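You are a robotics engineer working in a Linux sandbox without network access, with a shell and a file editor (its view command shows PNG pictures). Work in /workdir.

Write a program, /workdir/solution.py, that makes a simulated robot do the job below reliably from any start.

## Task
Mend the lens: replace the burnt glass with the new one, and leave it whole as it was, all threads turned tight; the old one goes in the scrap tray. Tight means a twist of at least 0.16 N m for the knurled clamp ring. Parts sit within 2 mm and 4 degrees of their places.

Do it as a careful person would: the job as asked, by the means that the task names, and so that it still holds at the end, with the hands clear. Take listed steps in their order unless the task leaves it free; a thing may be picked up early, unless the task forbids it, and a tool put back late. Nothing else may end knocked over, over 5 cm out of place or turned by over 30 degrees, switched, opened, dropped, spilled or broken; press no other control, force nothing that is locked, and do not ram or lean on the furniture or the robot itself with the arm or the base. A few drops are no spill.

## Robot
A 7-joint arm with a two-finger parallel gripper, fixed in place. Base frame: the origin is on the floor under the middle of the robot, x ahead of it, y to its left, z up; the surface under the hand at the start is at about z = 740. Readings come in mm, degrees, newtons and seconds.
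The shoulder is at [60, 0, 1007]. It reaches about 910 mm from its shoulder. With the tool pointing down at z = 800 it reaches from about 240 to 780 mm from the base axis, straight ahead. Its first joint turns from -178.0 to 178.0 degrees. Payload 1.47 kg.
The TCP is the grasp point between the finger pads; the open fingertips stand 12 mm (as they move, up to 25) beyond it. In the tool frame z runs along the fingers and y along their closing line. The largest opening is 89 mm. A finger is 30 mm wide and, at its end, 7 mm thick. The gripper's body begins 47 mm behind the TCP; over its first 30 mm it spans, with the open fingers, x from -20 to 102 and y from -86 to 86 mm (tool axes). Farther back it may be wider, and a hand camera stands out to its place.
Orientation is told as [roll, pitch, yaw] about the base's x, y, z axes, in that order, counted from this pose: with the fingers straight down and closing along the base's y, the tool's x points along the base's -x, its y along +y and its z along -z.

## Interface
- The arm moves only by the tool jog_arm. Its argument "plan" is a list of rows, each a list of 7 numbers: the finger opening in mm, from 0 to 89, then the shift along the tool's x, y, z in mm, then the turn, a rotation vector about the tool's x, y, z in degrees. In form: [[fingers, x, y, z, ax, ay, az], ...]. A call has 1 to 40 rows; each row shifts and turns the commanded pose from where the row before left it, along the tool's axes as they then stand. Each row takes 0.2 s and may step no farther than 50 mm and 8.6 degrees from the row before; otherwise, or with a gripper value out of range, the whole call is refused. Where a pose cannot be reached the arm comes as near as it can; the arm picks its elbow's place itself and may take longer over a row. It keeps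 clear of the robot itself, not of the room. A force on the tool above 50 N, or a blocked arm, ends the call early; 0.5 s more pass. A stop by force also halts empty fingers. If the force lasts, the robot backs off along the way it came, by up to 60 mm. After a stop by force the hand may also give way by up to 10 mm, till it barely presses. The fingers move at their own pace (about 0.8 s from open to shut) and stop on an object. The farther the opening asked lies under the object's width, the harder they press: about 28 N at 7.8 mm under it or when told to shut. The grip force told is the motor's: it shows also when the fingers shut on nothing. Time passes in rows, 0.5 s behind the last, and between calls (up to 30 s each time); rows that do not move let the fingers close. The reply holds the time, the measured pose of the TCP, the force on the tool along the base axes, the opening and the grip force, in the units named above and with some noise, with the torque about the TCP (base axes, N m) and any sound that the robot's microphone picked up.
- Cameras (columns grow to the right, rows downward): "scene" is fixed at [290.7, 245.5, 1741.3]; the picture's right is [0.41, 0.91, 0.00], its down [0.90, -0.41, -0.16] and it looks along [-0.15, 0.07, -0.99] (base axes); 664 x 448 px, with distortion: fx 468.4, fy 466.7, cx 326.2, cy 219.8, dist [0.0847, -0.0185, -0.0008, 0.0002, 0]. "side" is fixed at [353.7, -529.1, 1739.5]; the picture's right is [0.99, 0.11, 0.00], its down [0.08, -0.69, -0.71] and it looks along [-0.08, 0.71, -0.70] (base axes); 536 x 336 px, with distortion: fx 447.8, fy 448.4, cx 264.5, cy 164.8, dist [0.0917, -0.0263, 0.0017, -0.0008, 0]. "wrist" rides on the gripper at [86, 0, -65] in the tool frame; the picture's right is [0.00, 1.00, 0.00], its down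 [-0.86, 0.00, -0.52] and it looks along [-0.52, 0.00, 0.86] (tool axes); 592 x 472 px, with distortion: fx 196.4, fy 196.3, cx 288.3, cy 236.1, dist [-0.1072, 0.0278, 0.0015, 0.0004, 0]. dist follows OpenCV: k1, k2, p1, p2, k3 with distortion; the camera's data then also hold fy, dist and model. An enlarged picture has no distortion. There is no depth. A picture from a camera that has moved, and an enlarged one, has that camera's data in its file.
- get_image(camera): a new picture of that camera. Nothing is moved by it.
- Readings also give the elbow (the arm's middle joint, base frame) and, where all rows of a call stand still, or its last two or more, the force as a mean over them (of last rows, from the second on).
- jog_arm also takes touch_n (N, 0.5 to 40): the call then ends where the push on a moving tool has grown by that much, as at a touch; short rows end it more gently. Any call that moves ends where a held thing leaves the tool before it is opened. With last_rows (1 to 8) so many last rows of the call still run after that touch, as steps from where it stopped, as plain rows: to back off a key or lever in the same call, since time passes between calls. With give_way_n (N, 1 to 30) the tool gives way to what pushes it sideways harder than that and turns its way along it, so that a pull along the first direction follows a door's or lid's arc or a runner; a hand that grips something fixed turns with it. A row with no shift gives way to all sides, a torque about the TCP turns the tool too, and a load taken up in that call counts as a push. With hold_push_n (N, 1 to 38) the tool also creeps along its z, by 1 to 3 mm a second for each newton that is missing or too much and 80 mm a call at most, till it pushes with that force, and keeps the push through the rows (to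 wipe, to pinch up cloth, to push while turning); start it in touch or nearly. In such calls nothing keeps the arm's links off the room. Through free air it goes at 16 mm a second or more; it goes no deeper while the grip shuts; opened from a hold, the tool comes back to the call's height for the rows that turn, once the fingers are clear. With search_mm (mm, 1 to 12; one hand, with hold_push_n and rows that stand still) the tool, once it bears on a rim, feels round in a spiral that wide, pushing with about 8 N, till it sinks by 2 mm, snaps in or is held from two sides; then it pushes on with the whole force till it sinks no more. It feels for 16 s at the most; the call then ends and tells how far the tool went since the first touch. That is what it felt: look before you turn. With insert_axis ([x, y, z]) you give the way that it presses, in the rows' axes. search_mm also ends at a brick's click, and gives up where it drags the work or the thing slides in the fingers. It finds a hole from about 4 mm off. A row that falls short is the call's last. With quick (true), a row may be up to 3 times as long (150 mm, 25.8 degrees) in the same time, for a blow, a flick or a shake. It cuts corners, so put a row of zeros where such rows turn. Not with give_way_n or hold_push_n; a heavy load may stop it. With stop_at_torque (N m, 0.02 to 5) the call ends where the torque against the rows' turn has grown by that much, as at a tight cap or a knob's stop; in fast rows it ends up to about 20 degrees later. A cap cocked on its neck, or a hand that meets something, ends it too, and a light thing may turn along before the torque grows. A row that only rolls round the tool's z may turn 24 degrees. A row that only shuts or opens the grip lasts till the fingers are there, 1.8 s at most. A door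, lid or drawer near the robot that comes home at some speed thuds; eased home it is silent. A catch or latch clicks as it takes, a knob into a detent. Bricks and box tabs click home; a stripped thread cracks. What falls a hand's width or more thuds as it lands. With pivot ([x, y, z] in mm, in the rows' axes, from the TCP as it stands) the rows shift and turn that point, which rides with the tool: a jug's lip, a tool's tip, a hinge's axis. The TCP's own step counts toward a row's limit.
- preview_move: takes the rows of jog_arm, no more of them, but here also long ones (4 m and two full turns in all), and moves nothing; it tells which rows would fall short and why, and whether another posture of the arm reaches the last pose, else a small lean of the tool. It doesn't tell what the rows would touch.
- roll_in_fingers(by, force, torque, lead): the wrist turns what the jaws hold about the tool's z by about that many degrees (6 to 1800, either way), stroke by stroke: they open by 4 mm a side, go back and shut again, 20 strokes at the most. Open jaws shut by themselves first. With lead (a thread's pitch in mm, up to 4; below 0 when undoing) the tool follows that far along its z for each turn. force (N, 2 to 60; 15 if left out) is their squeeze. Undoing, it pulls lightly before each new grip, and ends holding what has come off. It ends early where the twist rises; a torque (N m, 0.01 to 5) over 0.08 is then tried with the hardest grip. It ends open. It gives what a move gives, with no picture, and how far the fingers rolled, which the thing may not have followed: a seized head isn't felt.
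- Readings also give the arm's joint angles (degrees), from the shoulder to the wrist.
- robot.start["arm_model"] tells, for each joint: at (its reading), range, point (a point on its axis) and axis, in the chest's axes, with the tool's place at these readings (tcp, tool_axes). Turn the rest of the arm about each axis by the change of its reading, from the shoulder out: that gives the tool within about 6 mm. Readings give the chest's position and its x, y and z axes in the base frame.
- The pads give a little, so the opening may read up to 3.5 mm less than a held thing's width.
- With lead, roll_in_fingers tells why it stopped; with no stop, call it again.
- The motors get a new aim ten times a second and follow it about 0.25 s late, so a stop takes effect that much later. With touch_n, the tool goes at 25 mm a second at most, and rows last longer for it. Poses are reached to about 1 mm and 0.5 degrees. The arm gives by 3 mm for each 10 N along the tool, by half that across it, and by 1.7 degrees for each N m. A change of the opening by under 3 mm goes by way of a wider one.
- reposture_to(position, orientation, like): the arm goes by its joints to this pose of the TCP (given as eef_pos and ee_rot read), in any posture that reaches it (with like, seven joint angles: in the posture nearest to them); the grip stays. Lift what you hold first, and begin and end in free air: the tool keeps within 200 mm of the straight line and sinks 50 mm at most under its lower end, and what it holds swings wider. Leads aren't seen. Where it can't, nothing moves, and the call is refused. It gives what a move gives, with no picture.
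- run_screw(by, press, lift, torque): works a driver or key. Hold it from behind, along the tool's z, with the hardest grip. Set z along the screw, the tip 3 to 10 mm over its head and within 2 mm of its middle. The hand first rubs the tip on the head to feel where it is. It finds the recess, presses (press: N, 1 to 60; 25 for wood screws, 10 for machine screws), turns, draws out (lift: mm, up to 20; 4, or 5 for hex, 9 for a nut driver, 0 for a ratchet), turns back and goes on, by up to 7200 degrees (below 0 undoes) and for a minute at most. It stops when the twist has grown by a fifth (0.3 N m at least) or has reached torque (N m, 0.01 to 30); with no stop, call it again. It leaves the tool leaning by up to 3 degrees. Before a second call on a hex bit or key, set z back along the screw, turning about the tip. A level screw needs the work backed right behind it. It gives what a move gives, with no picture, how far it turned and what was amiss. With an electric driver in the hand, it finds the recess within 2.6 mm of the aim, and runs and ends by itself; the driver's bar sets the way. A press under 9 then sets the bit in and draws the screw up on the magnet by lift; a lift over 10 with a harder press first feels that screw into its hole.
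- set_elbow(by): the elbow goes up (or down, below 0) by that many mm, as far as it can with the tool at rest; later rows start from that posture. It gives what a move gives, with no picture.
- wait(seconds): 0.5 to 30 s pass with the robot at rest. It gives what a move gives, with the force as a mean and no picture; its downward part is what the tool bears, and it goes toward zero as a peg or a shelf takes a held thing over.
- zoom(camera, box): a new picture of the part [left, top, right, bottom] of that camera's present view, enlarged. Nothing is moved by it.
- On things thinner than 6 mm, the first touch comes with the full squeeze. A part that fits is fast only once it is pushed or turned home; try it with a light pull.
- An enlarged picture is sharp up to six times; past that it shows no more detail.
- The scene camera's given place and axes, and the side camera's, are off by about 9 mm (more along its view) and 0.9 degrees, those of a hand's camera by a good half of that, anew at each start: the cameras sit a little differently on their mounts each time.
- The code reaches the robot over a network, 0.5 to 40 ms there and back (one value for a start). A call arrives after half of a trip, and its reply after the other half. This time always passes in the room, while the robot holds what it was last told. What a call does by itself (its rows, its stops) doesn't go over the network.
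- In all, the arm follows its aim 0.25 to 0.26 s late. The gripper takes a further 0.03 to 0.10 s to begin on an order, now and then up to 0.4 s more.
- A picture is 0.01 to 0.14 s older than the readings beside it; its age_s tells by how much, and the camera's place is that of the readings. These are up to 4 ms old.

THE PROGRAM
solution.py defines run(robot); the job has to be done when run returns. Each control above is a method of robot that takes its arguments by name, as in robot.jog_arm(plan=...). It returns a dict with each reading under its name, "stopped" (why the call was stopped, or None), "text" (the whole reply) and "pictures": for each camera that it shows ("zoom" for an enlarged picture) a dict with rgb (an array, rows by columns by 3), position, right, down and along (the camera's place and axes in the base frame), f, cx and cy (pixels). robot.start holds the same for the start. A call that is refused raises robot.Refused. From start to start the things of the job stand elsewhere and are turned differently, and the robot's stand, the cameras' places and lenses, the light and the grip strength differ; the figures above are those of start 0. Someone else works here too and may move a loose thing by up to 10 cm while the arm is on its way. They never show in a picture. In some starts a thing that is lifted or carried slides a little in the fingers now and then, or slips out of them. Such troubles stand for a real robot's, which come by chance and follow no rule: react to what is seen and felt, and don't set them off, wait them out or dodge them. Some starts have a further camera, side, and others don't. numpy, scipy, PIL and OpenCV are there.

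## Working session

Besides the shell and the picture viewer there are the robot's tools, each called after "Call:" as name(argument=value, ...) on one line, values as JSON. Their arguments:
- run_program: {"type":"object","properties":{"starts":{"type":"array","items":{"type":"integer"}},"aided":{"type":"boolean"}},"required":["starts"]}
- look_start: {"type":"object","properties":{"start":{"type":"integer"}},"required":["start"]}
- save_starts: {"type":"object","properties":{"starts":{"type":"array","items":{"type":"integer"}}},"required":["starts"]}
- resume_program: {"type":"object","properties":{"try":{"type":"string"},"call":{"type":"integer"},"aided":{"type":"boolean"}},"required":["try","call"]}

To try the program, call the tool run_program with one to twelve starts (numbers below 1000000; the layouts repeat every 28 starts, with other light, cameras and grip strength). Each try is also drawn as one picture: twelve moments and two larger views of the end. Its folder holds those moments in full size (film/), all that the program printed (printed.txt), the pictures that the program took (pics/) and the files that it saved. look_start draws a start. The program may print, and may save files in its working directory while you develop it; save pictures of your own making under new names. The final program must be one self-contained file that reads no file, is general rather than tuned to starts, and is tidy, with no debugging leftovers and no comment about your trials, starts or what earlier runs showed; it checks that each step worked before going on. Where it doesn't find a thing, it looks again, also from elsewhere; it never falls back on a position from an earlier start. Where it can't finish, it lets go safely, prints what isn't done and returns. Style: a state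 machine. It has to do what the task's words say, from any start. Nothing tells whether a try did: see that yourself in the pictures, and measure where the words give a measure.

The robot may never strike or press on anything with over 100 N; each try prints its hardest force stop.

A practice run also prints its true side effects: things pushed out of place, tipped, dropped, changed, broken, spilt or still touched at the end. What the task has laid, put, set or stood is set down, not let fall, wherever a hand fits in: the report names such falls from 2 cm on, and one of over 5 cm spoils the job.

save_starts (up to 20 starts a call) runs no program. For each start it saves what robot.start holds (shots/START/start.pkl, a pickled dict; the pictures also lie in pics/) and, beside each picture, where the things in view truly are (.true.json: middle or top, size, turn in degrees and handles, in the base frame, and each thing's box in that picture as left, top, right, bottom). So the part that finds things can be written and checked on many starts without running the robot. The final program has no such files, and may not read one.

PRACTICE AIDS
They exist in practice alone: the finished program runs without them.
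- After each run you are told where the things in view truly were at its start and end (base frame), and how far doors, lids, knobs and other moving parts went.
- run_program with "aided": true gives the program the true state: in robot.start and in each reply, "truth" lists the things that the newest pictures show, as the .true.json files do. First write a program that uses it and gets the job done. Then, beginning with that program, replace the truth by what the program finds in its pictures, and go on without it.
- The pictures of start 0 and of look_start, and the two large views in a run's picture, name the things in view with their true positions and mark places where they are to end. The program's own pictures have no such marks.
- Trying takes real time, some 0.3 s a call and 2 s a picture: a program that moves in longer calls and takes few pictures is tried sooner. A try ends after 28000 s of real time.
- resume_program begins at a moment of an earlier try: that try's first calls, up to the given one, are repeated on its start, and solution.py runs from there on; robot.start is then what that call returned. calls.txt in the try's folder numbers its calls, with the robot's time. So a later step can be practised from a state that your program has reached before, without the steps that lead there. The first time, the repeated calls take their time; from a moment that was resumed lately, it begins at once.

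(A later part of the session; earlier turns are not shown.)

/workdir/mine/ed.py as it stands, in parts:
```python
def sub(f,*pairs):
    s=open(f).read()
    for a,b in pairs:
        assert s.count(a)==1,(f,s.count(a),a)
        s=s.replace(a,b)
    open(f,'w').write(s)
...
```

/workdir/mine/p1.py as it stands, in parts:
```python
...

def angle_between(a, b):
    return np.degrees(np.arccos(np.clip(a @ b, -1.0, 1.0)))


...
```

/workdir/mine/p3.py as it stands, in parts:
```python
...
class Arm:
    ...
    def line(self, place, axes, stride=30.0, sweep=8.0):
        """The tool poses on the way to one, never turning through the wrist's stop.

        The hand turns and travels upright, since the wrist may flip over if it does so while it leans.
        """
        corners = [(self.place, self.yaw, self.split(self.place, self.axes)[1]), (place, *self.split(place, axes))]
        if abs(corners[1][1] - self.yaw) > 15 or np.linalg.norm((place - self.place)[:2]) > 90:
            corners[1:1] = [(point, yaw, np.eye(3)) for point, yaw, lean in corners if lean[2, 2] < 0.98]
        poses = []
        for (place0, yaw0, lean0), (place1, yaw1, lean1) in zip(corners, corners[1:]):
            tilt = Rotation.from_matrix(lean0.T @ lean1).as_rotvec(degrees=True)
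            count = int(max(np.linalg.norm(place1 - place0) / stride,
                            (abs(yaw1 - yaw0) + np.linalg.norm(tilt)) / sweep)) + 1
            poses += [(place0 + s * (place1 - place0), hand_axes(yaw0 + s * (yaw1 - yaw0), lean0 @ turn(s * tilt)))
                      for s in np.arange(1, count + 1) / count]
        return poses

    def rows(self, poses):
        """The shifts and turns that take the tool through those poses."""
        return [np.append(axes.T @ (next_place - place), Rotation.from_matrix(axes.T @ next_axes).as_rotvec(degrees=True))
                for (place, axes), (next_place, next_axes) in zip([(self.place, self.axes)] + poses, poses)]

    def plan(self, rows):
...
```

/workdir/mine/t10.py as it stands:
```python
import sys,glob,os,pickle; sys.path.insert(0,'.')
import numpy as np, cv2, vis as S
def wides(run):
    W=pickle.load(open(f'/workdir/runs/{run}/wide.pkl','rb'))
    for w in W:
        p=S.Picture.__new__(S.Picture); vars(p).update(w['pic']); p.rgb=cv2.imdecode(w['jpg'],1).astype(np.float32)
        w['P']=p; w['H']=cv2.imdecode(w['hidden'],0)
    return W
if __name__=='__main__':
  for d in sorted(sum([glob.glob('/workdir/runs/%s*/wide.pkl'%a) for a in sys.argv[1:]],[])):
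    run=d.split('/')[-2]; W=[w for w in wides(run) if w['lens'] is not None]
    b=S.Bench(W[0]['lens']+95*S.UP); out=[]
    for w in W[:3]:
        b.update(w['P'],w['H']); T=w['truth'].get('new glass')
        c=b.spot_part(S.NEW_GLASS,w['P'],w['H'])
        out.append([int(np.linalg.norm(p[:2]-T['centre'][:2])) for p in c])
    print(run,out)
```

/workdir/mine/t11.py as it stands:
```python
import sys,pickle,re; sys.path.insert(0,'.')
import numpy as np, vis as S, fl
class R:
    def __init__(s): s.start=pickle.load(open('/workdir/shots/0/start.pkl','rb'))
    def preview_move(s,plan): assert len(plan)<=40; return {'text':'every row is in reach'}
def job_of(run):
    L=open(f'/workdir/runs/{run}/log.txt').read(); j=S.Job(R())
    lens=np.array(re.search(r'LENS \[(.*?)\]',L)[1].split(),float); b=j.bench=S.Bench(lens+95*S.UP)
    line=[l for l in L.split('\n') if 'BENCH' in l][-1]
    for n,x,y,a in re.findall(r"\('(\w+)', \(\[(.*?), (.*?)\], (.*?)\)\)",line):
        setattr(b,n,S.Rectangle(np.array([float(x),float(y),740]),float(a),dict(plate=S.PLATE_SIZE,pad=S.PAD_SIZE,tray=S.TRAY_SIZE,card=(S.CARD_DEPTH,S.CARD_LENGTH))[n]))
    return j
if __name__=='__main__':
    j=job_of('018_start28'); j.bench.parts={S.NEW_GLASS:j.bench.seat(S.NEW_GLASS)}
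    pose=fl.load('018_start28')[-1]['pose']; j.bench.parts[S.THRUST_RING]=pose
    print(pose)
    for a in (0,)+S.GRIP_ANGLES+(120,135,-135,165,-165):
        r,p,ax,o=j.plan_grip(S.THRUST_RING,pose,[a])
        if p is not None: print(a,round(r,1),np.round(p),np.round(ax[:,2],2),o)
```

```bash
cd /workdir/mine && sed -n 1,330p p4.py
```

```text
# ---------------------------------------------------------------------------- the job

THREAD_PITCH = 1.6
THREAD_LENGTH = 5.0     # how far the clamp ring stands above its seat where its thread begins
TIGHT = 0.24            # the twist to reach: half as much again as is asked
HOVER = 30.0            # how far the fingertips wait above a grip
FINGER_ROOM = 14.0      # how much wider than a part the fingers open
GRIP_ANGLES = (0, 180, *(side * angle for angle in (10, 20, 30, 45, 60, 75, 90, 120, 135, 150, 165) for side in (1, -1)))
LEAST_ROOM = -3.0       # a grip with less room than this is not even tried
MOST_VISITS = 16

# Places to look from: (direction from the lens, counted from the arm's heading; distance; height)
VIEWPOINTS = ((180, 100, 285), (90, 40, 190), (270, 40, 190), (135, 190, 200), (225, 190, 200),
              (100, 260, 200), (260, 260, 200), (180, 230, 230))


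class Goal(Enum):
    ASIDE = "set aside"
    TRAY = "laid in the scrap tray"
    LENS = "fitted to the lens"


STEPS = ((CLAMP_RING, Goal.ASIDE), (THRUST_RING, Goal.ASIDE), (OLD_GLASS, Goal.TRAY),
         (NEW_GLASS, Goal.LENS), (THRUST_RING, Goal.LENS), (CLAMP_RING, Goal.LENS))
BENEATH = {THRUST_RING: NEW_GLASS, CLAMP_RING: THRUST_RING}


class State(Enum):
    FIND_LENS = auto()
    CALIBRATE = auto()
    SURVEY = auto()
    APPROACH = auto()
    SEARCH = auto()
    GRASP = auto()
    UNSCREW = auto()
    CARRY = auto()
    SET_DOWN = auto()
    INSERT = auto()
    SCREW_ON = auto()
    CHECK = auto()
    INSPECT = auto()
    DONE = auto()


class Job:
    """The state machine. Each state is the method of the same name, and gives the next state."""

    def __init__(self, robot):
        self.robot = robot
        self.arm = Arm(robot)
        self.bench = None
        self.lens_guess = None
        self.steps = list(STEPS)
        self.target = None        # the pose that the part in hand is to rest at
        self.bad_grips = []       # the tool axes with which a grip has failed in the present step

    @property
    def part(self):
        return self.steps[0][0]

    @property
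    def goal(self):
        return self.steps[0][1]

    def run(self):
        state, visits, fewest_steps = State.FIND_LENS, Counter(), len(self.steps)
        try:
            while state is not State.DONE:
                fewest_steps = min(fewest_steps, len(self.steps))
                visits[state, fewest_steps] += 1
                if visits[state, fewest_steps] > MOST_VISITS:
                    raise Halt(f"too many tries in state {state.name}")
                try:
                    state = getattr(self, state.name.lower())()
                except Dropped:
                    print(f"The {self.part.name} slipped out of the fingers.")
                    state = self.lost()
                except Blocked:
                    self.arm.move(self.arm.place + 20 * UP, stride=10, touch_n=10.0)
        except (Halt, Dropped, self.robot.Refused) as reason:
            self.give_up(reason)

    # ------------------------------------------------------------------------ moving and looking

    def room(self, place, axes, opening, skip=()):
        """How far the hand at a tool pose is from everything, less a margin that grows from the fingertips up.

        From 0 down to -1 it only lacks that margin; below that it touches.
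        """
        points = np.concatenate(hand_blocks(round(opening)))
        margins = np.clip(0.15 * (tip_length(opening) - 14 - points[:, 2]), 0.1, 8)
        gaps = self.bench.clearance(place + points @ axes.T, skip)
        rooms = np.where(gaps > 0, np.maximum(gaps - margins, np.minimum(gaps / margins - 1, 0)), gaps - 1)
        return min(rooms.min(), self.arm.spare_reach(place, axes))

    def headroom(self, place, axes):
        """By how much a tool pose must be raised for the hand and its load to travel through it."""
        arm, lift = self.arm, 0.0
        points = place + np.concatenate(hand_blocks(round(arm.reply["grip_width"]))) @ axes.T
        if arm.held is not None:
            points = np.concatenate([points, arm.load_points(place, axes)])
        while True:
            lifted = points + lift * UP
            lack = max(9 - self.bench.clearance(lifted).min(), self.bench.z + 42 - lifted[:, 2].min())
            if lack <= 0:
                return lift
            lift += max(lack, 3.0)

    def route(self, place, axes):
        """The way to a tool pose or, where that lies low, to above it; lifted to clear everything."""
        line = [(self.arm.place, self.arm.axes)] + self.arm.line(place, axes, stride=15)
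        heights = np.array([pose[0][2] + self.headroom(*pose) for pose in line])
        heights = np.minimum(np.maximum.accumulate(heights), np.maximum.accumulate(heights[::-1])[::-1])
        last = heights[-1]
        heights = maximum_filter1d(heights, 3)
        corners = [(np.append(pose[0][:2], z), pose[1]) for pose, z in zip(line + line[-1:], [*heights, last])]
        poses = []
        for start, end in zip(line[:1] + corners, corners):
            count = int(np.linalg.norm(end[0] - start[0]) / 20) + 1
            poses += [(start[0] + (end[0] - start[0]) * k / count, end[1]) for k in range(1, count + 1)]
        return poses

    def travel(self, place, axes):
        """Follows the route to a tool pose. If the arm falls short, it tries once more from its first posture."""
        for again in (False, True):
            if again:
                self.arm.untangle()
            poses = self.route(place, axes)
            if self.arm.follow(poses, rest=1):
                raise Blocked()
            if self.arm.is_at(*poses[-1]):
                break

    def look(self, part, reach, *families):
        """The pose of a part that an enlarged picture shows within `reach` of a guess.

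        families: sets of guesses, the likeliest first. A later one has to fit clearly better.
        """
        expected, best = middle_of(part, families[0][0]), None
        picture = self.arm.zoom(expected, part.radius + reach + 12)
        unknown = self.bench is None or part not in self.bench.parts
        floor = -np.inf if self.bench is None else self.bench.z - 5.5
        for guesses in families:
            pose = fit_part(picture, part, guesses, reach)
            strayed = np.linalg.norm(middle_of(part, pose) - expected)
            least = best.support + 0.08 if best else LEAST_SUPPORT if strayed < 4 else SURE_SUPPORT
            if (pose.support > least and strayed < 2 * reach + 15 and foot_of(part, pose)[2] > floor
                    and (part is self.arm.held or looks_like(part, picture, pose, unknown))):
                best = pose
            if best and best.support > CLEAR_SUPPORT:
                break
        return best

    def note(self, part, pose):
        """Enters on the map where a part was seen, if it was. Tells whether it was."""
        arm, bench = self.arm, self.bench
        if pose is None:
            return False
        if part.is_glass and pose.axis @ (UP - 0.3 * heading(arm.bearing(pose.centre))) < 0:
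            pose = Pose(pose.centre - part.height * pose.axis, -pose.axis)
        if self.in_lens(part, pose):
            pose = bench.seat(part)
        bench.parts[part] = bench.grounded(part, pose, arm.place + arm.axes @ CAMERA_PLACE)
        return True

    def look_again(self, part):
        """Looks for a part where the map has it, and notes how it lies now. Tells whether it is there."""
        expected = self.bench.parts[part]
        pose = self.look(part, 8, [expected])
        if pose is None or pose.support < CLEAR_SUPPORT:
            other = self.look(part, 25, [expected], *ways_to_lie(part, foot_of(part, expected)))
            if other and (pose is None or other.support > pose.support + 0.08):
                pose = other
        return self.note(part, pose)

    def viewpoints(self):
        """Takes the hand to one place after another from where the bench is in view."""
        arm, bench = self.arm, self.bench
        for direction, distance, height in VIEWPOINTS:
            direction += arm.bearing(bench.lens)
            place = bench.lens + distance * heading(direction) + height * UP
            yaw = min(arm.yaws(place, 5), key=lambda yaw: (angle_between(heading(yaw + 180), heading(direction)), -yaw))
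            if self.room(place, hand_axes(yaw), WIDEST) > 5:
                self.travel(place, hand_axes(yaw))
                yield

    def spot(self, part, picture, hidden):
        """Tries the likely places of a wide picture for a loose part. Tells whether it is found."""
        others = [foot_of(other, pose) for other, pose in self.bench.parts.items() if other is not part]
        return any(self.note(part, self.look(part, 18, *ways_to_lie(part, foot)))
                   for foot in self.bench.spot_part(part, picture, hidden)
                   if all(np.linalg.norm(foot - other) > 20 for other in others))

    def in_lens(self, part, pose, rise=0.0):
        """Whether a pose is the part's place in the lens, or at most that far above it."""
        miss = pose.centre - self.bench.seat(part).centre
        return np.linalg.norm(miss[:2]) < 1.3 and -1.8 < miss[2] < 1.8 + rise and pose.tilt < 3.5

    def in_tray(self, pose):
        tray = self.bench.tray
        return tray.outside(pose.centre) < -15 and pose.centre[2] < self.bench.z + TRAY_TOP and pose.tilt < 10

    def is_placed(self):
        """Whether the map has the part of the present step where that step is to leave it."""
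        pose = self.bench.parts[self.part]
        if self.goal is Goal.ASIDE:
            return pose.tilt < 6 and foot_of(self.part, pose)[2] < self.bench.z + 2.5
        return self.in_lens(self.part, pose) if self.goal is Goal.LENS else self.in_tray(pose)

    def next_step(self):
        print(f"The {self.part.name} is {self.goal.value}.")
        self.bad_grips.clear()
        self.steps.pop(0)
        return State.APPROACH if self.steps else State.INSPECT

    def set_aside_first(self):
        self.steps.insert(0, (self.part, Goal.ASIDE))
        return State.CARRY

    def lost(self):
        """A part is missing. Once it is found, what it may have struck in the lens is looked at again."""
        part = self.part
        self.bench.parts.pop(part, None)
        if self.goal is Goal.LENS and part in BENEATH:
            self.steps[:0] = [(part, Goal.ASIDE), (BENEATH[part], Goal.LENS)]
        return State.SEARCH

    # ------------------------------------------------------------------------ getting ready

    def find_lens(self):
        """Aims the hand camera at what looks like the lens, and else scans all round."""
        arm = self.arm
        sightings = [sighting for data in self.robot.start["pictures"].values()
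                     for sighting in spot_lens(Picture(data), NOMINAL_BENCH)]
        guesses = [point for _, point in sorted(sightings, key=lambda sighting: -sighting[0])
                   if 250 < np.linalg.norm((point - arm.shoulder)[:2]) < 760]
        top = NOMINAL_BENCH + CLAMP_RING.seat
        guesses += [np.append((arm.shoulder + 560 * heading(arm.bearing(arm.place) + angle))[:2], top)
                    for angle in (-40, -75, 0, 40)]
        for guess in guesses:
            bearing = arm.bearing(guess)
            arm.move(guess - 100 * heading(bearing) + 200 * UP, hand_axes(bearing - 30))
            for _, point in spot_lens(arm.wide()[0], NOMINAL_BENCH):
                pose = self.look(CLAMP_RING, 25, [Pose(point, UP)])
                if pose is not None and pose.tilt < 10:
                    self.lens_guess = point
                    return State.CALIBRATE
        raise Halt("the lens was not found")

    def calibrate(self):
        """Views the clamp ring from all round and feels its top: that gives the lens's place and the camera's."""
        arm, top = self.arm, self.lens_guess
        bearing = arm.bearing(top)
        pictures, poses = [], []
        for yaw, height in ((-30, 100), (-30, 45), (-110, 45), (-190, 45), (-190, 95), (-270, 45)):
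            arm.move(top + height * UP, hand_axes(bearing + yaw), stride=20, rest=1)
            picture = arm.zoom(top - 10 * UP, 52)
            pose = fit_part(picture, CLAMP_RING, [Pose(top + dz * UP, UP) for dz in (-12, 0, 12)], 20, level=True)
            if pose.support > LEAST_SUPPORT:
                pictures.append(picture)
                poses.append(pose)
        if len(poses) < 4:
            return State.FIND_LENS
        top = np.mean([pose.centre for pose in poses], axis=0)
        gap = 2 * THRUST_RING.radius
        arm.set_opening(gap)
        arm.settle(top + (tip_length(gap) + 14) * UP, arm.axes, within=1)
        felt = np.inf
        for rise in (4, 25):   # twice, since a jolt may pass for a touch
            if not arm.feel((top[2] - 14 + tip_length(gap) - arm.place[2]) * UP):
                raise Halt("the top of the lens was not felt")
            if arm.place[2] - tip_length(gap) < felt - 1.5:
                felt = arm.place[2] - tip_length(gap)
            arm.move(arm.place + rise * UP)
        arm.set_opening(WIDEST)
        mount, pose = solve_mount(pictures, poses, felt)
        if pose.support < LEAST_SUPPORT:
            return State.FIND_LENS
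        arm.mount = mount
        self.bench = Bench(pose.centre)
        return State.SURVEY

    def survey(self):
        """Maps the bench, and makes sure of the tray and the new glass before the lens is opened."""
        bench = self.bench
        for _ in self.viewpoints():
            picture, hidden = self.arm.wide()
            bench.update(picture, hidden)
            if (NEW_GLASS in bench.parts or self.spot(NEW_GLASS, picture, hidden)) and bench.tray is not None:
                return State.APPROACH
        raise Halt(f"the {'scrap tray' if bench.tray is None else NEW_GLASS.name} was not found")

    # ------------------------------------------------------------------------ picking up

    def plan_grip(self, part, pose, angles=GRIP_ANGLES):
        """The room that the best grip on a part leaves the hand, with its tool pose and opening.

        The hand comes as nearly from the part's top as it can, so a part that has fallen over is
        set down a quarter turn nearer to upright each time.
        """
        arm, width = self.arm, 2 * part.radius
        seated = self.in_lens(part, pose, THREAD_LENGTH)
        yaws = arm.yaws(pose.centre)
        if part is CLAMP_RING and seated:
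            yaws = sorted(yaws)[2:]
        bite = part.bite - (1.7 if seated and part is THRUST_RING else 0)   # keeps the pads off the glass below
        options = sorted(product(enumerate(yaws), angles, (FINGER_ROOM, 6), (0,) if seated else (0, 2.5)),
                         key=lambda option: option[0][0] + 2 * abs(option[1]) - 2 * option[2] + 40 * option[3])
        wanted = 0.5 if seated else 3.0 if pose.tilt < 45 else 1.0
        best = (-np.inf, None, None, None)
        for (_, yaw), angle, spare, raised in options:
            place, axes = grip_pose(part, pose, yaw, angle, bite)
            place = place + raised * UP
            if not arm.can_lean(place, axes, 65):
                continue
            above = place - (HOVER + part.bite) * axes[:, 2]
            sight = np.linspace(above + axes @ CAMERA_PLACE, middle_of(part, pose), 12)[:-3]
            room = min(self.room(place, axes, width, [part]), self.room(place, axes, width + spare, [part]),
                       self.room(above, axes, width + spare), self.bench.clearance(sight, [part]).min())
            failures = sum(abs(axes[:, 1] @ bad[:, 1]) > 0.93 and axes[:, 2] @ bad[:, 2] > 0.97 for bad in self.bad_grips)
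            room = min(room, wanted) - 0.8 * failures
            if room > best[0] and (room < LEAST_ROOM or arm.reaches(place, axes)):
                best = (room, place, axes, width + spare)
            if best[0] >= wanted:
                break
        return best

    def approach(self):
```

```bash
cd /workdir/mine && sed -n 331,800p p4.py
```

```text
        """Goes to just above the part and looks at it from there."""
        arm, part = self.arm, self.part
        expected = self.bench.parts[part]
        _, place, axes, opening = self.plan_grip(part, expected)
        if place is None:
            raise Halt(f"the {part.name} lies out of the hand's reach")
        arm.set_opening(opening)
        self.travel(place - (HOVER + part.bite) * axes[:, 2], axes)
        if not self.look_again(part):
            return self.lost()
        pose = self.bench.parts[part]
        if np.linalg.norm(pose.centre - expected.centre) > 6 or angle_between(pose.axis, expected.axis) > 6:
            return State.APPROACH
        return self.next_step() if self.is_placed() and self.steps[0] != STEPS[-1] else State.GRASP

    def search(self):
        """Looks for a part on the bench and on the lens: from here first, then from all round."""
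        arm, bench, part = self.arm, self.bench, self.part
        arm.set_opening(WIDEST)
        arm.move(arm.place + max(0, bench.z + 170 - arm.place[2]) * UP, stride=15)
        on_lens = ways_to_lie(part, foot_of(part, bench.seat(part)) + 2 * UP)
        for _ in chain([None], self.viewpoints()):
            picture, hidden = arm.wide()
            bench.update(picture, hidden)
            if self.spot(part, picture, hidden) or self.note(part, self.look(part, 18, *on_lens)):
                return State.APPROACH
        raise Halt(f"the {part.name} was not found")

    def grasp(self):
        """Takes the part and lifts it, if it comes freely."""
        arm, part = self.arm, self.part
        pose = self.bench.parts[part]
        room, place, axes, opening = self.plan_grip(part, pose)
        if room < LEAST_ROOM:
            raise Halt(f"the fingers cannot get at the {part.name}")
        if angle_between(axes[:, 0], arm.axes[:, 0]) > 10:
            self.travel(place - (HOVER + part.bite) * axes[:, 2], axes)
        if not self.take(part, pose, place, axes, opening):
            self.bad_grips.append(axes)
            return State.APPROACH
        if self.comes_away():
            return State.CARRY
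        if part is CLAMP_RING:
            return State.UNSCREW
        raise Halt(f"the {part.name} is stuck")

    def take(self, part, pose, place, axes, opening):
        """Lowers the fingers round a part and shuts them. Backs off if they do not hold it."""
        arm = self.arm
        arm.set_opening(opening)
        if not any(arm.move(place - back * axes[:, 2], axes, stride=4, touch_n=4.0) for back in (part.bite + 5, 0)):
            arm.settle(place, axes)
            if arm.close_on(part, pose):
                return True
            arm.set_opening(opening)
        arm.move(place - HOVER * axes[:, 2], stride=10)
        return False

    def comes_away(self):
        """Pulls lightly at the part in hand. If it stays fast, the hand goes back to rest."""
        arm, start = self.arm, self.arm.place
        if arm.feel(8 * UP, force=7.0):
            arm.move(start)
            return False
        self.bench.parts.pop(arm.held, None)
        return True

    # ------------------------------------------------------------------------ the thread

    def twist(self, angle, step, **options):
        """Turns the clamp ring along its thread; clockwise, to tighten it, for an angle above zero."""
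        arm, pivot = self.arm, self.arm.held_pose().centre
        angles = np.linspace(0, angle, int(np.ceil(abs(angle) / step)) + 1)[1:]
        return arm.follow([(pivot + turn(-a * UP) @ (arm.place - pivot) - THREAD_PITCH * a / 360 * UP,
                            turn(-a * UP) @ arm.axes) for a in angles], **options)

    def swing_left(self, tighten):
        """How far the wrist can still turn."""
        yaw = self.arm.yaw - self.arm.bearing(self.arm.place)
        return yaw - YAW_RANGE[0] if tighten else YAW_RANGE[1] - yaw

    def regrip(self, tighten):
        """Lets go of the clamp ring and takes it again with the wrist turned back."""
        arm, width = self.arm, 2 * CLAMP_RING.radius
        pose = Pose(np.append(self.bench.lens[:2], arm.held_pose().centre[2]), UP)
        self.bench.parts[CLAMP_RING] = pose
        arm.set_opening(width + FINGER_ROOM)
        place = pose.centre + (tip_length(width) - CLAMP_RING.bite) * UP
        axes = hand_axes(arm.bearing(place) + (YAW_RANGE[1] - 25 if tighten else YAW_RANGE[0] + 25))
        arm.settle(place, axes)
        if not arm.close_on(CLAMP_RING, pose):
            raise Dropped()

    def unscrew(self):
        """Turns the clamp ring back, stroke by stroke, until it comes off."""
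        for _ in range(9):
            if self.swing_left(tighten=False) < 120:
                self.regrip(tighten=False)
            self.twist(-10, 2.0)
            if self.twist(25 - self.swing_left(tighten=False), 7.0):
                raise Halt("the clamp ring does not turn")
            if self.comes_away():
                return State.CARRY
        raise Halt("the clamp ring does not come off")

    def twist_felt(self):
        """The steady twist on the ring in hand."""
        return np.mean([self.arm.read(self.robot.wait(seconds=0.5))["moment"][2] for _ in range(5)])

    def screw_on(self):
        """Turns the clamp ring down stroke by stroke, and then in small steps until it is tight."""
        arm = self.arm
        for _ in range(8):
            if self.swing_left(tighten=True) < 100:
                self.regrip(tighten=True)
            arm.move(arm.place - 1.0 * UP)
            if self.twist(min(self.swing_left(tighten=True) - 55, 200), 5.0, stop_at_torque=0.1):
                break
        else:
            return State.CARRY if self.comes_away() else State.SCREW_ON
        for _ in range(16):
            twist = self.twist_felt()
            if twist >= TIGHT:
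                self.let_go(arm.held_pose())
                return State.CHECK
            self.twist(np.clip(80 * (TIGHT - twist), 2, 6), 2.0)
        return State.SCREW_ON

    # ------------------------------------------------------------------------ putting down

    def releases(self):
        """The poses that the part in hand may rest at, each with a yaw of the hand. The best come first."""
        arm, bench, part = self.arm, self.bench, self.part
        if self.goal is Goal.LENS:
            target = Pose(bench.seat(part).centre + THREAD_LENGTH * (part is CLAMP_RING) * UP, UP)
            yaws = arm.yaws(target.centre)
            yield from ((target, yaw) for yaw in (sorted(yaws)[-2::-1] if part is CLAMP_RING else yaws))
        elif self.goal is Goal.TRAY:
            tray, sideways = bench.tray, heading(arm.bearing(bench.tray.middle) + 90)
            shifts = sorted(product((0, -14, 14, -28, 28), (0, -14, 14)), key=np.linalg.norm)
            for lean, (along, aside) in product((0, 8, 16), shifts):
                foot = tray.middle + along * heading(tray.angle) + aside * heading(tray.angle + 90)
                target = resting(part, np.append(foot[:2], bench.z + TRAY_FLOOR), turn(-lean * sideways) @ UP)
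                yaws = sorted(arm.yaws(foot), key=lambda yaw: abs(heading(yaw) @ heading(tray.angle)) > 0.5)
                yield from ((target, yaw) for yaw in yaws)
        else:
            feet = [foot for foot in bench.bare_spots(part) if arm.spare_reach(foot + 70 * UP, POINTING_DOWN) > 0]
            for tilt, foot in product((0, 90, -90, 180), feet[:50]):
                for yaw in arm.yaws(foot):
                    axis = turn(tilt * heading(yaw + 90)) @ UP
                    if -36 < angle_about(hand_axes(yaw) @ arm.hold.axis, axis, heading(yaw + 90)) < 64:
                        yield resting(part, foot, axis), yaw

    def plan_release(self):
        """The best target that leaves the hand room to let go, with the hand's yaw there.

        A part that cannot be set down upright yet goes where the next quarter turn has room.
        """
        arm, part, width = self.arm, self.part, 2 * self.part.radius
        wanted, most_lean = (0.0, 15) if self.goal is Goal.LENS else (1.5, 65)
        for target, yaw in self.releases():
            place, axes = arm.pose_to_hold_at(target.centre, yaw, target.axis)
            if (arm.can_lean(place, axes, most_lean)
                    and all(self.room(place + lift * UP, axes, opening) >= wanted
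                            for lift, opening in ((0, width + FINGER_ROOM), (0, width), (40, width)))
                    and arm.reaches(place, axes)
                    and (target.tilt < 45 or self.plan_grip(part, target, [60 - round(target.tilt)])[0] >= 1)):
                return target, yaw
        return None, None

    def measure_hold(self):
        """Sees how the part sits in the fingers. Tells whether the picture showed it."""
        arm = self.arm
        expected = arm.held_pose()
        guesses = [Pose(expected.centre + depth * arm.axes[:, 2], turn(pitch * arm.axes[:, 1]) @ expected.axis)
                   for depth in (0, 6, -4) for pitch in (0, 10, -10)]
        pose = self.look(arm.held, 10, guesses)
        if pose is None or abs((pose.centre - arm.place) @ arm.axes[:, 1]) > 3:
            return False
        arm.note_hold(pose)
        return True

    def carry(self):
        """Takes the part to above its target, and checks there how it is held."""
        arm, part = self.arm, self.part
        if self.goal is Goal.ASIDE:
            self.travel(arm.place, arm.axes)
            self.bench.update(*arm.wide())
        self.target, yaw = self.plan_release()
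        if self.target is None:
            if self.goal is Goal.ASIDE:
                raise Halt(f"there is no room to set the {part.name} down")
            return self.set_aside_first()
        self.travel(*arm.pose_to_hold_at(self.target.centre + (part.sunk + 16) * UP, yaw, self.target.axis))
        if self.goal is Goal.TRAY:
            self.bench.update_tray(*arm.wide())
            target, _ = self.plan_release()
            if target is None or np.linalg.norm(target.centre - self.target.centre) > 10:
                return State.CARRY
            self.target = target
        if not self.measure_hold() and self.goal is Goal.LENS:
            return self.set_aside_first()
        return State.INSERT if self.goal is Goal.LENS else State.SET_DOWN

    def excess(self):
        """How far the part in hand stands above its target."""
        return self.arm.held_pose().centre[2] - self.target.centre[2]

    def let_go(self, pose):
        """Opens the fingers round a part that rests at that pose, and draws the hand back."""
        arm, part = self.arm, self.arm.held
        arm.set_opening(2 * part.radius + FINGER_ROOM)
        self.bench.parts[part] = pose
        arm.move(arm.place - (HOVER + part.bite) * arm.axes[:, 2], stride=8, rest=1)

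    def set_down(self):
        """Lowers the part until it rests on the bench or in the tray."""
        arm = self.arm
        place, axes = arm.pose_to_hold_at(self.target.centre + 5 * UP, arm.yaw, self.target.axis)
        arm.move(np.append(place[:2], arm.place[2]), axes, stride=10)
        if not arm.move(place, axes, stride=3, touch_n=4.0) and arm.feel(-12 * UP):
            self.let_go(arm.held_pose())
            return State.CHECK
        self.bench.blocked.append(self.target.centre)
        return State.CARRY

    def insert(self):
        """Lowers the part into the lens. If it lands on a rim, it feels for the opening."""
        arm, part = self.arm, self.part
        entry = part.sunk - THREAD_LENGTH * (part is CLAMP_RING) + 2.5
        arm.settle(*arm.pose_to_hold_at(self.target.centre + entry * UP, arm.yaw))
        touched = arm.feel(-(entry + 5) * UP, force=4.0)
        if touched and 1.5 < self.excess() < 7:
            arm.jog([np.zeros(6)] * 3, hold_push_n=8.0, search_mm=2.5)
        if not touched or self.excess() > 1.5:
            return State.CARRY
        if part is CLAMP_RING:
            return State.SCREW_ON
        centred = np.append(self.target.centre[:2], arm.held_pose().centre[2] + 0.4)
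        arm.settle(*arm.pose_to_hold_at(centred, arm.yaw), within=0.3, tries=10)
        self.let_go(arm.held_pose())
        return State.CHECK

    def check(self):
        """Looks whether the part has ended where it should; if not, it is taken up again."""
        if not self.look_again(self.part):
            return self.lost()
        return self.next_step() if self.is_placed() else State.APPROACH

    # ------------------------------------------------------------------------ ending

    def inspect(self):
        """Takes the hand clear, and sees that the burnt glass still lies in the tray."""
        arm, bench = self.arm, self.bench
        arm.set_opening(WIDEST)
        scrap = bench.parts[OLD_GLASS]
        bearing = arm.bearing(scrap.centre)
        self.travel(scrap.centre - 70 * heading(bearing) + 150 * UP, hand_axes(bearing - 40))
        bench.update_tray(*arm.wide())
        if not self.look_again(OLD_GLASS) or not self.in_tray(bench.parts[OLD_GLASS]):
            self.steps.append((OLD_GLASS, Goal.TRAY))
            return self.lost()
        print("The lens is mended.")
        return State.DONE

    def give_up(self, reason):
        """Sets down what is held, takes the hand clear and tells what is left to do."""
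        arm, left = self.arm, [step for step in self.steps if step in STEPS]
        with suppress(Halt, Blocked, Dropped, self.robot.Refused):
            if arm.held is not None and arm.held not in self.bench.parts:
                self.steps.insert(0, (arm.held, Goal.ASIDE))
                self.carry()
        with suppress(Dropped, self.robot.Refused):
            if arm.held is not None:
                arm.feel((self.bench.z - arm.held_pose().centre[2]) * UP, stride=2)
                self.let_go(arm.held_pose())
        with suppress(self.robot.Refused):
            arm.move(arm.place + 60 * UP, stride=10)
        print(f"Stopped: {reason}.")
        for part, goal in left:
            print(f"Not done: the {part.name} is not {goal.value}.")


def run(robot):
    Job(robot).run()
```

```bash
cd /workdir/mine && cat build.sh inj.sh ed.py && cat /tmp/v7.py; awk 'length>120 {print FILENAME": "FNR": "length}' p?.py; ls /workdir /workdir/runs 2>/dev/null | tail -40
```

```text
#!/bin/bash
cd /workdir/mine; cat p1.py p2.py p3.py p4.py > vis.py
if [ "$1" = final ]; then cp vis.py ../solution.py; else cat vis.py tail.py > ../solution.py; fi
python3 -c "import ast;ast.parse(open('/workdir/solution.py').read())"; python3 -m pyflakes vis.py 2>/dev/null; wc -l vis.py
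#!/bin/bash
# dev build with injected drops: inj.sh 'dict(steps=[1],pitch=(60,64),height=(50,80))'
cd /workdir/mine; ./build.sh; echo "INJECT = $1" >> ../solution.py
def sub(f,*pairs):
    s=open(f).read()
    for a,b in pairs:
        assert s.count(a)==1,(f,s.count(a),a)
        s=s.replace(a,b)
    open(f,'w').write(s)
def between(f,a,b,new):
    s=open(f).read(); i=s.index(a); j=s.index(b,i); open(f,'w').write(s[:i]+new+s[j:])
import sys,time; sys.path.insert(0,'/workdir/mine')
from t11 import *
from t10 import wides
j=job_of('021_start30'); b=j.bench
for w in wides('021_start30')[1:]: b.update(w['P'],w['H'])
b.parts={S.OLD_GLASS:b.seat(S.OLD_GLASS),S.NEW_GLASS:S.Pose(np.array([259,463,755.]),S.UP),S.CLAMP_RING:S.Pose(np.array([112,547,772.]),S.UP)}
j.steps.pop(0); j.arm.held=S.THRUST_RING
for a in (0,30,-30,45,-45,60,-60,75,-75,90,-90,120,-120,135,-135,150,-150,165,180):
    pose=S.Pose(np.zeros(3),S.UP); p,ax=S.grip_pose(S.THRUST_RING,pose,0,a,8)
    j.arm.hold=S.Pose(ax.T@(pose.centre-p),ax.T@pose.axis); t=time.time()
    T,yaw=j.plan_release()
    if T is None: print(a,None,round(time.time()-t,1)); continue
    p,ax=j.arm.pose_to_hold_at(T.centre,yaw,T.axis)
    print(a,T.centre.round(),round(T.tilt),'cam up by',round(np.degrees(np.arcsin(ax[2,0]))),round(time.time()-t,1))
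for run in ('021_start34','021_start39'):
    j=job_of(run); j.bench.parts={S.NEW_GLASS:j.bench.seat(S.NEW_GLASS)}
    pose=[r for r in fl.load(run) if r['pose'].support>.6][-1]['pose']; j.bench.parts[S.THRUST_RING]=pose
    print(run,pose.centre.round(),pose.axis.round(2),[(a,round(float(r[0]),1)) for a in S.GRIP_ANGLES if (r:=j.plan_grip(S.THRUST_RING,pose,[a]))[0]>-12])
p3.py: 154: 122
p4.py: 10: 121
p4.py: 322: 122
014_start37
014_start38
014_start39
014_start40
014_start41
014_start56
014_start57
014_start58
014_start59
014_start60
014_start61
014_start62
015_start63
015_start64
015_start65
015_start66
015_start67
015_start68
015_start69
015_start84
015_start85
015_start86
015_start87
015_start88
016_start28
017_start28
017_start31
017_start33
018_start28
018_start32
018_start35
019_start35
020_start28
020_start32
020_start35
020_start38
021_start29
021_start30
021_start34
021_start39
```

```bash
cd /workdir/mine; cat inject.py 2>/dev/null; ls
```

```text
a.png
b.png
bak
build.sh
devlib.py
ed.py
ev.sh
fl.py
fs.py
inj.sh
lg.sh
lib0.py
m.py
p1.py
p2.py
p3.py
p4.py
sm.py
t1.py
t10.py
t11.py
t12.py
t2.py
t3.py
t4.py
t5.py
t6.py
t7.py
t8.py
t9.py
tail.py
v0.py
vis.py
```

```bash
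cd /workdir/mine && cat tail.py && python3 - <<'E'
from ed import *
sub('p4.py',
('GRIP_ANGLES = (0, 180, *(side * angle for angle in (10, 20, 30, 45, 60, 75, 90, 120, 135, 150, 165) for side in (1, -1)))',
 'GRIP_ANGLES = (0, 10, -10, 20, -20, 30, -30, -45, 60, -60, 75, -75, 90, -90, 120, -120, 135, 150, -150, 165, -165, 180)'),
('''            failures = sum(abs(axes[:, 1] @ bad[:, 1]) > 0.93 and axes[:, 2] @ bad[:, 2] > 0.97 for bad in self.bad_grips)
''','''            failures = sum(abs(axes[:, 1] @ bad[:, 1]) > 0.93 and axes[:, 2] @ bad[:, 2] > 0.97
                           for bad in self.bad_grips)
'''))
sub('p3.py',
('''        return [np.append(axes.T @ (next_place - place), Rotation.from_matrix(axes.T @ next_axes).as_rotvec(degrees=True))
                for (place, axes), (next_place, next_axes) in zip([(self.place, self.axes)] + poses, poses)]
''','''        return [np.append(axes.T @ (next_place - place), rotvec_of(axes.T @ next_axes))
                for (place, axes), (next_place, next_axes) in zip([(self.place, self.axes)] + poses, poses)]
'''),
('tilt = Rotation.from_matrix(lean0.T @ lean1).as_rotvec(degrees=True)','tilt = rotvec_of(lean0.T @ lean1)'))
sub('p1.py',('''def angle_between(a, b):''','''def rotvec_of(rotation):
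    return Rotation.from_matrix(rotation).as_rotvec(degrees=True)


def angle_between(a, b):'''))
E
awk 'length>120 {print FILENAME": "FNR": "length}' p?.py; ./build.sh; python3 /tmp/v7.py
```

```text
# ======================================================================= DEV ONLY
import pickle as _pk, time as _time, traceback as _tb
_LOG = open("log.txt", "w"); _REC = []; _TRUTH = {}
def _log(*a):
    print(*a, file=_LOG, flush=True)
_print = print
def print(*a, **k):
    _print(*a, **k)
    if not k: _log("PRINT", *a)
_NAMES = {"new glass": "new glass", "burnt glass": "burnt glass", "thrust ring": "green thrust ring", "clamp ring": "knurled clamp ring"}
class _Proxy:
    def __init__(s, robot):
        s.r = robot; s.start = robot.start; s.Refused = robot.Refused; s.n = 0; s.note(robot.start)
    def note(s, r):
        for t in r.get("truth") or []:
            old = _TRUTH.get(t["name"]); _TRUTH[t["name"]] = t
            if old and "centre" in t and (np.abs(np.array(old["centre"]) - t["centre"]).max() > 1.5 or abs(old.get("tilt", 0) - t.get("tilt", 0)) > 1):
                _log("      TRUTH", t["name"], old["centre"], "->", t["centre"], "tilt", t.get("tilt"), "yaw", t.get("yaw"))
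    def __getattr__(s, name):
        f = getattr(s.r, name)
        def call(**k):
            r = f(**k); s.n += 1
            opts = {a: b for a, b in k.items() if a != "plan"}
            if "plan" in k:
                P = np.array(k["plan"]); opts["rows"] = len(P); opts["g"] = float(P[-1, 0]); opts["d"] = np.round(P[:, 1:].sum(0), 1).tolist()
            if "eef_pos" in r and name != "get_image":
                ex = [l for l in r["text"].split("\n") if not l.startswith(("chest", "elbow", "t:", "eef_pos", "ee_rot", "contact_force", "moment", "grip_", "joint", "mean force"))]
                _log(f"  {s.n} {name[:4]} {opts} t{r['t']} p{r['eef_pos']} r{r['ee_rot']} F{r.get('mean force', r['contact_force'])} Mz{r['moment'][2]} w{r['grip_width']} g{r['grip_force']} j7 {r['joint angles'][6]}", " | ".join(e[:150] for e in ex))
            else:
                _log(f"  {s.n} {name} {opts}")
            s.note(r)
            return r
        return call
_fit = fit_part
def fit_part(picture, part, guesses, reach, level=False):
    t = _time.process_time(); pose = _fit(picture, part, guesses, reach, level)
    T = _TRUTH.get(_NAMES[part.name]); mid = pose.centre - pose.axis * part.height / 2
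    ok = looks_like(part, picture, pose, True)
    _log(f"    FIT {part.name} top {np.round(pose.centre, 2)} tilt {pose.tilt:.1f} sup {pose.support:.2f} like {ok} dguess {np.round(pose.centre - guesses[0].centre, 1)} cpu {_time.process_time() - t:.1f}",
         f"err {np.round(mid - T['centre'], 1)} ttilt {T.get('tilt')}" if T else "")
    _REC.append(dict(n=_P[0].n, part=part.name, jpg=cv2.imencode(".png", picture.rgb.astype(np.uint8))[1], pic={k: v for k, v in vars(picture).items() if k != "rgb"},
                     guesses=[(g.centre, g.axis) for g in guesses], reach=reach, pose=(pose.centre, pose.axis, pose.support), truth=T, tcp=(_J[0].arm.place, _J[0].arm.axes), held=_J[0].arm.held is not None, w=_J[0].arm.reply["grip_width"]))
    return pose
_P = []; _J = []; _WIDE = []
_wide = Arm.wide
def _w(self):
    picture, hidden = _wide(self)
    _WIDE.append(dict(n=_P[0].n, jpg=cv2.imencode(".png", picture.rgb.astype(np.uint8))[1], pic={k: v for k, v in vars(picture).items() if k != "rgb"}, hidden=cv2.imencode(".png", hidden)[1],
                      truth=dict(_TRUTH), lens=_J[0].bench and _J[0].bench.lens, tcp=(self.place, self.axes)))
    return picture, hidden
Arm.wide = _w
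def _wrap(name):
    f = getattr(Job, name)
    def g(self):
        _log(f"STATE {name} {self.steps[0][0].name if self.steps else ''} {self.steps[0][1].name if self.steps else ''} cpu {_time.process_time():.0f}")
        out = f(self)
        if name == "calibrate" and self.bench: _log("    LENS", np.round(self.bench.lens, 2), "mount", np.round(self.arm.mount, 2))
        if name in ("survey", "carry", "search"): _log("    BENCH", *[(n, r and (np.round(r.middle[:2]).tolist(), float(r.angle))) for n, r in vars(self.bench).items() if n in ("plate", "pad", "tray", "card")])
        if name == "carry" and self.arm.hold: _log("    HOLD", np.round(self.arm.hold.centre, 2), np.round(self.arm.hold.axis, 3), "target", self.target and np.round(self.target.centre, 1))
        return out
    setattr(Job, name, g)
for _s in State:
    if _s is not State.DONE: _wrap(_s.name.lower())
INJECT = None
def _inject(job):
    """dev: let the part fall from a tilted hand, once, to test the recovery"""
    arm = job.arm; rng = job.rng
    if INJECT.get("side") and job.part.is_glass:
        spot = job.bench.bare_spots(job.part)[0]
        for off in (60, -60, 75, -75, 45, -45):
            yaw = arm.bearing(spot) - 180 + off
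            ax = hand_axes(yaw) @ turn([0, 58, 0])
            if arm.can_lean(spot, ax, 65): break
        place = np.append(spot[:2], job.bench.z + 25) - ax @ middle_of(job.part, arm.hold)
        job.travel(place, ax); arm.move(place + 12 * UP, ax, stride=4); arm.feel(-16 * UP)
        _log("    INJECT side", job.part.name, np.round(arm.held_pose().centre), round(arm.held_pose().tilt))
        arm.set_opening(70); arm.move(arm.place + 70 * UP, stride=8); raise Dropped()
    lo, hi = INJECT["pitch"]
    yaw = arm.bearing(arm.place) - 180 + rng.choice([-1, 1]) * rng.uniform(50, 80)
    spot = job.bench.bare_spots(job.part)[0] if rng.random() > INJECT.get("here", 0) else (job.bench.tray.middle if job.goal is Goal.TRAY else job.bench.lens) + np.append(rng.uniform(-1, 1, 2) * INJECT.get("spread", 35), 0)
    axes = hand_axes(yaw) @ turn([0, rng.uniform(lo, hi), 0])
    place = np.append(spot[:2], job.bench.z + rng.uniform(*INJECT["height"])) - axes @ arm.hold.centre
    job.travel(place, axes)
    _log("    INJECT", job.part.name, np.round(arm.held_pose().centre), round(arm.held_pose().tilt))
    arm.opening = 2 * job.part.radius + 16
    arm.jog([np.zeros(6)] * 6)
    arm.held = None; raise Dropped()
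_pg = Job.plan_grip
def _p(self, part, pose, angles=GRIP_ANGLES):
    if INJECT and INJECT.get("side") and part.is_glass and self.steps[0] in STEPS and STEPS.index(self.steps[0]) in getattr(self, "todo", INJECT["steps"]):
        angles = (INJECT["side"],)
    return _pg(self, part, pose, angles)
Job.plan_grip = _p
_carry = Job.carry
def _c(self):
    if INJECT:
        if not hasattr(self, "rng"):
            self.rng = np.random.default_rng(int(abs(self.bench.lens[0] * 1000 + self.arm.mount[0] * 1e4))); self.todo = list(INJECT["steps"])
        k = STEPS.index(self.steps[0]) if self.steps[0] in STEPS else -1
        if k in self.todo and len(self.steps) == 6 - k:
            self.todo.remove(k); self.travel(self.arm.place, self.arm.axes); self.bench.update(*self.arm.wide()); _inject(self)
    return _carry(self)
Job.carry = _c
def run(robot):
    _P.append(_Proxy(robot)); _J.append(Job(_P[0]))
    try:
        _J[0].run()
    except Exception:
        _log(_tb.format_exc()); _print(_tb.format_exc())
    _pk.dump(_WIDE, open("wide.pkl", "wb")); _pk.dump(_REC, open("fits.pkl", "wb"))
1527 vis.py
0 [193. 508. 755.] 0 cam up by 0 0.5
30 [193. 508. 755.] 0 cam up by 30 0.5
-30 [193. 508. 755.] 0 cam up by -30 0.4
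45 None 3.0
-45 [197. 502. 763.] 90 cam up by 45 1.1
60 [167. 474. 763.] 90 cam up by -30 3.9
-60 [195. 501. 763.] 90 cam up by 30 0.8
75 [167. 474. 763.] 90 cam up by -15 3.4
-75 [193. 501. 763.] 90 cam up by 15 1.4
90 [167. 474. 763.] 90 cam up by 0 4.2
-90 [191. 501. 763.] 90 cam up by 0 1.6
120 [167. 474. 763.] 90 cam up by 30 2.7
-120 [173. 451. 763.] 90 cam up by -30 2.5
135 [180. 454. 763.] 90 cam up by 45 2.6
-135 None 3.8
150 [470. 225. 763.] 90 cam up by 60 10.7
-150 [193. 508. 740.] 180 cam up by 30 1.3
165 [193. 508. 740.] 180 cam up by -15 1.4
180 [193. 508. 740.] 180 cam up by 0 1.3
021_start34 [535. 539. 740.] [ 0.01  0.01 -1.  ] [(-120, -2.9), (135, -10.9), (150, -5.6), (-150, -2.6), (165, -8.6), (-165, -8.6), (180, -7.6)]
021_start39 [311. 561. 764.] [-0.41  0.38  0.83] [(-10, -9.0), (20, -11.5), (-20, -8.7), (30, -4.4)]
```

```bash
cd /workdir/mine && ./inj.sh 'dict(steps=[0,1,2,3],pitch=(0,35),height=(70,110),here=0)' && tail -2 ../solution.py
```

```text
1527 vis.py
    _pk.dump(_WIDE, open("wide.pkl", "wb")); _pk.dump(_REC, open("fits.pkl", "wb"))
INJECT = dict(steps=[0,1,2,3],pitch=(0,35),height=(70,110),here=0)
```

Call:
run_program(starts=[89,90,91,92], aided=true)

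```text
start 89: the program ran to its end; ended at 641 s after 351 calls; force stops 0; side effects: none; picture: runs/022_start89/film.png
truly, at the start (base frame, mm): new glass middle [438.0, 401.0, 754.0], turned 142.0 degrees; green thrust ring middle [364.0, 407.0, 824.0], turned -45.0 degrees; knurled clamp ring middle [364.0, 407.0, 819.0], turned -45.0 degrees; burnt glass middle [364.0, 407.0, 814.0], turned -45.0 degrees; lens scrap top [506.0, 201.0, 744.0], turned -59.0 degrees; rubber pad middle [230.0, 513.0, 744.0], turned -45.0 degrees
truly, at the end (base frame, mm): new glass middle [364.0, 406.0, 814.0], turned 89.0 degrees; green thrust ring middle [364.0, 406.0, 824.0], turned -52.0 degrees; knurled clamp ring middle [364.0, 407.0, 819.0], turned -58.0 degrees; burnt glass middle [507.0, 200.0, 751.0], turned -141.0 degrees; lens scrap top [506.0, 201.0, 744.0], turned -59.0 degrees; scrap tray middle [506.0, 201.0, 752.0], turned -59.0 degrees; lens leaflet middle [508.0, 533.0, 873.0], turned -45.0 degrees; rubber pad middle [230.0, 513.0, 744.0], turned -45.0 degrees
The clamp ring slipped out of the fingers.
The clamp ring is set aside.
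The thrust ring slipped out of the fingers.
The thrust ring is set aside.
The burnt glass slipped out of the fingers.
The burnt glass is laid in the scrap tray.
The new glass slipped out of the fingers.
The new glass is fitted to the lens.
The thrust ring is fitted to the lens.
The clamp ring is fitted to the lens.
The lens is mended.

start 90: the program ran to its end; ended at 850 s after 438 calls; force stops 0; side effects: none; picture: runs/022_start90/film.png
truly, at the start (base frame, mm): new glass middle [509.0, 410.0, 747.0], turned 71.0 degrees; green thrust ring middle [435.0, 548.0, 824.0], turned -45.0 degrees; knurled clamp ring middle [435.0, 548.0, 819.0], turned -45.0 degrees; burnt glass middle [435.0, 548.0, 814.0], turned -45.0 degrees; lens scrap top [671.0, 399.0, 744.0], turned -60.0 degrees
truly, at the end (base frame, mm): new glass middle [435.0, 548.0, 814.0], turned 24.0 degrees; green thrust ring middle [435.0, 548.0, 824.0], turned -9.0 degrees; knurled clamp ring middle [435.0, 548.0, 819.0], turned 31.0 degrees; burnt glass middle [660.0, 393.0, 751.0], turned -103.0 degrees; lens scrap top [671.0, 399.0, 744.0], turned -60.0 degrees; scrap tray middle [671.0, 399.0, 752.0], turned -60.0 degrees; lens leaflet middle [531.0, 703.0, 873.0], turned -42.0 degrees
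The clamp ring slipped out of the fingers.
The clamp ring is set aside.
The thrust ring slipped out of the fingers.
The thrust ring is set aside.
The burnt glass slipped out of the fingers.
The burnt glass is laid in the scrap tray.
The new glass slipped out of the fingers.
The new glass is fitted to the lens.
The thrust ring is fitted to the lens.
The clamp ring is fitted to the lens.
The lens is mended.

start 91: the program ran to its end; ended at 668 s after 358 calls; force stops 0; side effects: none; picture: runs/022_start91/film.png
truly, at the start (base frame, mm): new glass middle [166.0, 688.0, 753.0], turned -46.0 degrees; green thrust ring middle [364.0, 619.0, 824.0], turned -45.0 degrees; knurled clamp ring middle [364.0, 619.0, 819.0], turned -45.0 degrees; burnt glass middle [364.0, 619.0, 814.0], turned -45.0 degrees; lens scrap top [593.0, 417.0, 744.0], turned -56.0 degrees; scrap tray middle [593.0, 417.0, 752.0], turned -56.0 degrees
truly, at the end (base frame, mm): new glass middle [364.0, 619.0, 814.0], turned -80.0 degrees; green thrust ring middle [364.0, 618.0, 824.0], turned -38.0 degrees; knurled clamp ring middle [364.0, 619.0, 819.0], turned 78.0 degrees; burnt glass middle [593.0, 417.0, 751.0], turned 170.0 degrees; lens scrap top [593.0, 417.0, 744.0], turned -56.0 degrees; scrap tray middle [593.0, 417.0, 752.0], turned -56.0 degrees; lens leaflet middle [469.0, 751.0, 873.0], turned -46.0 degrees
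The clamp ring slipped out of the fingers.
The clamp ring is set aside.
The thrust ring slipped out of the fingers.
The thrust ring is set aside.
The burnt glass slipped out of the fingers.
The burnt glass slipped out of the fingers.
The burnt glass is laid in the scrap tray.
The new glass slipped out of the fingers.
The new glass is fitted to the lens.
The thrust ring is fitted to the lens.
The clamp ring slipped out of the fingers.
The clamp ring is set aside.
The thrust ring is fitted to the lens.
The clamp ring is fitted to the lens.
The lens is mended.

start 92: the program ran to its end; ended at 593 s after 307 calls; force stops 0; side effects: none; picture: runs/022_start92/film.png
truly, at the start (base frame, mm): new glass middle [102.0, 514.0, 747.0], turned -47.0 degrees; green thrust ring middle [364.0, 407.0, 824.0], turned -45.0 degrees; knurled clamp ring middle [364.0, 407.0, 819.0], turned -45.0 degrees; burnt glass middle [364.0, 407.0, 814.0], turned -45.0 degrees; lens scrap top [495.0, 185.0, 744.0], turned -52.0 degrees; rubber pad middle [230.0, 513.0, 744.0], turned -45.0 degrees; lens leaflet middle [515.0, 504.0, 873.0], turned -43.0 degrees
truly, at the end (base frame, mm): new glass middle [364.0, 407.0, 814.0], turned -81.0 degrees; green thrust ring middle [364.0, 407.0, 824.0], turned 92.0 degrees; knurled clamp ring middle [364.0, 407.0, 819.0], turned 57.0 degrees; burnt glass middle [495.0, 184.0, 751.0], turned -92.0 degrees; lens scrap top [495.0, 185.0, 744.0], turned -52.0 degrees; scrap tray middle [495.0, 185.0, 752.0], turned -52.0 degrees; lens leaflet middle [515.0, 504.0, 873.0], turned -43.0 degrees; rubber pad middle [230.0, 513.0, 744.0], turned -45.0 degrees
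The clamp ring slipped out of the fingers.
The clamp ring is set aside.
The thrust ring slipped out of the fingers.
The thrust ring is set aside.
The burnt glass slipped out of the fingers.
The burnt glass is laid in the scrap tray.
The new glass slipped out of the fingers.
The new glass is set aside.
The new glass is fitted to the lens.
The thrust ring is fitted to the lens.
The clamp ring is fitted to the lens.
The lens is mended.
```

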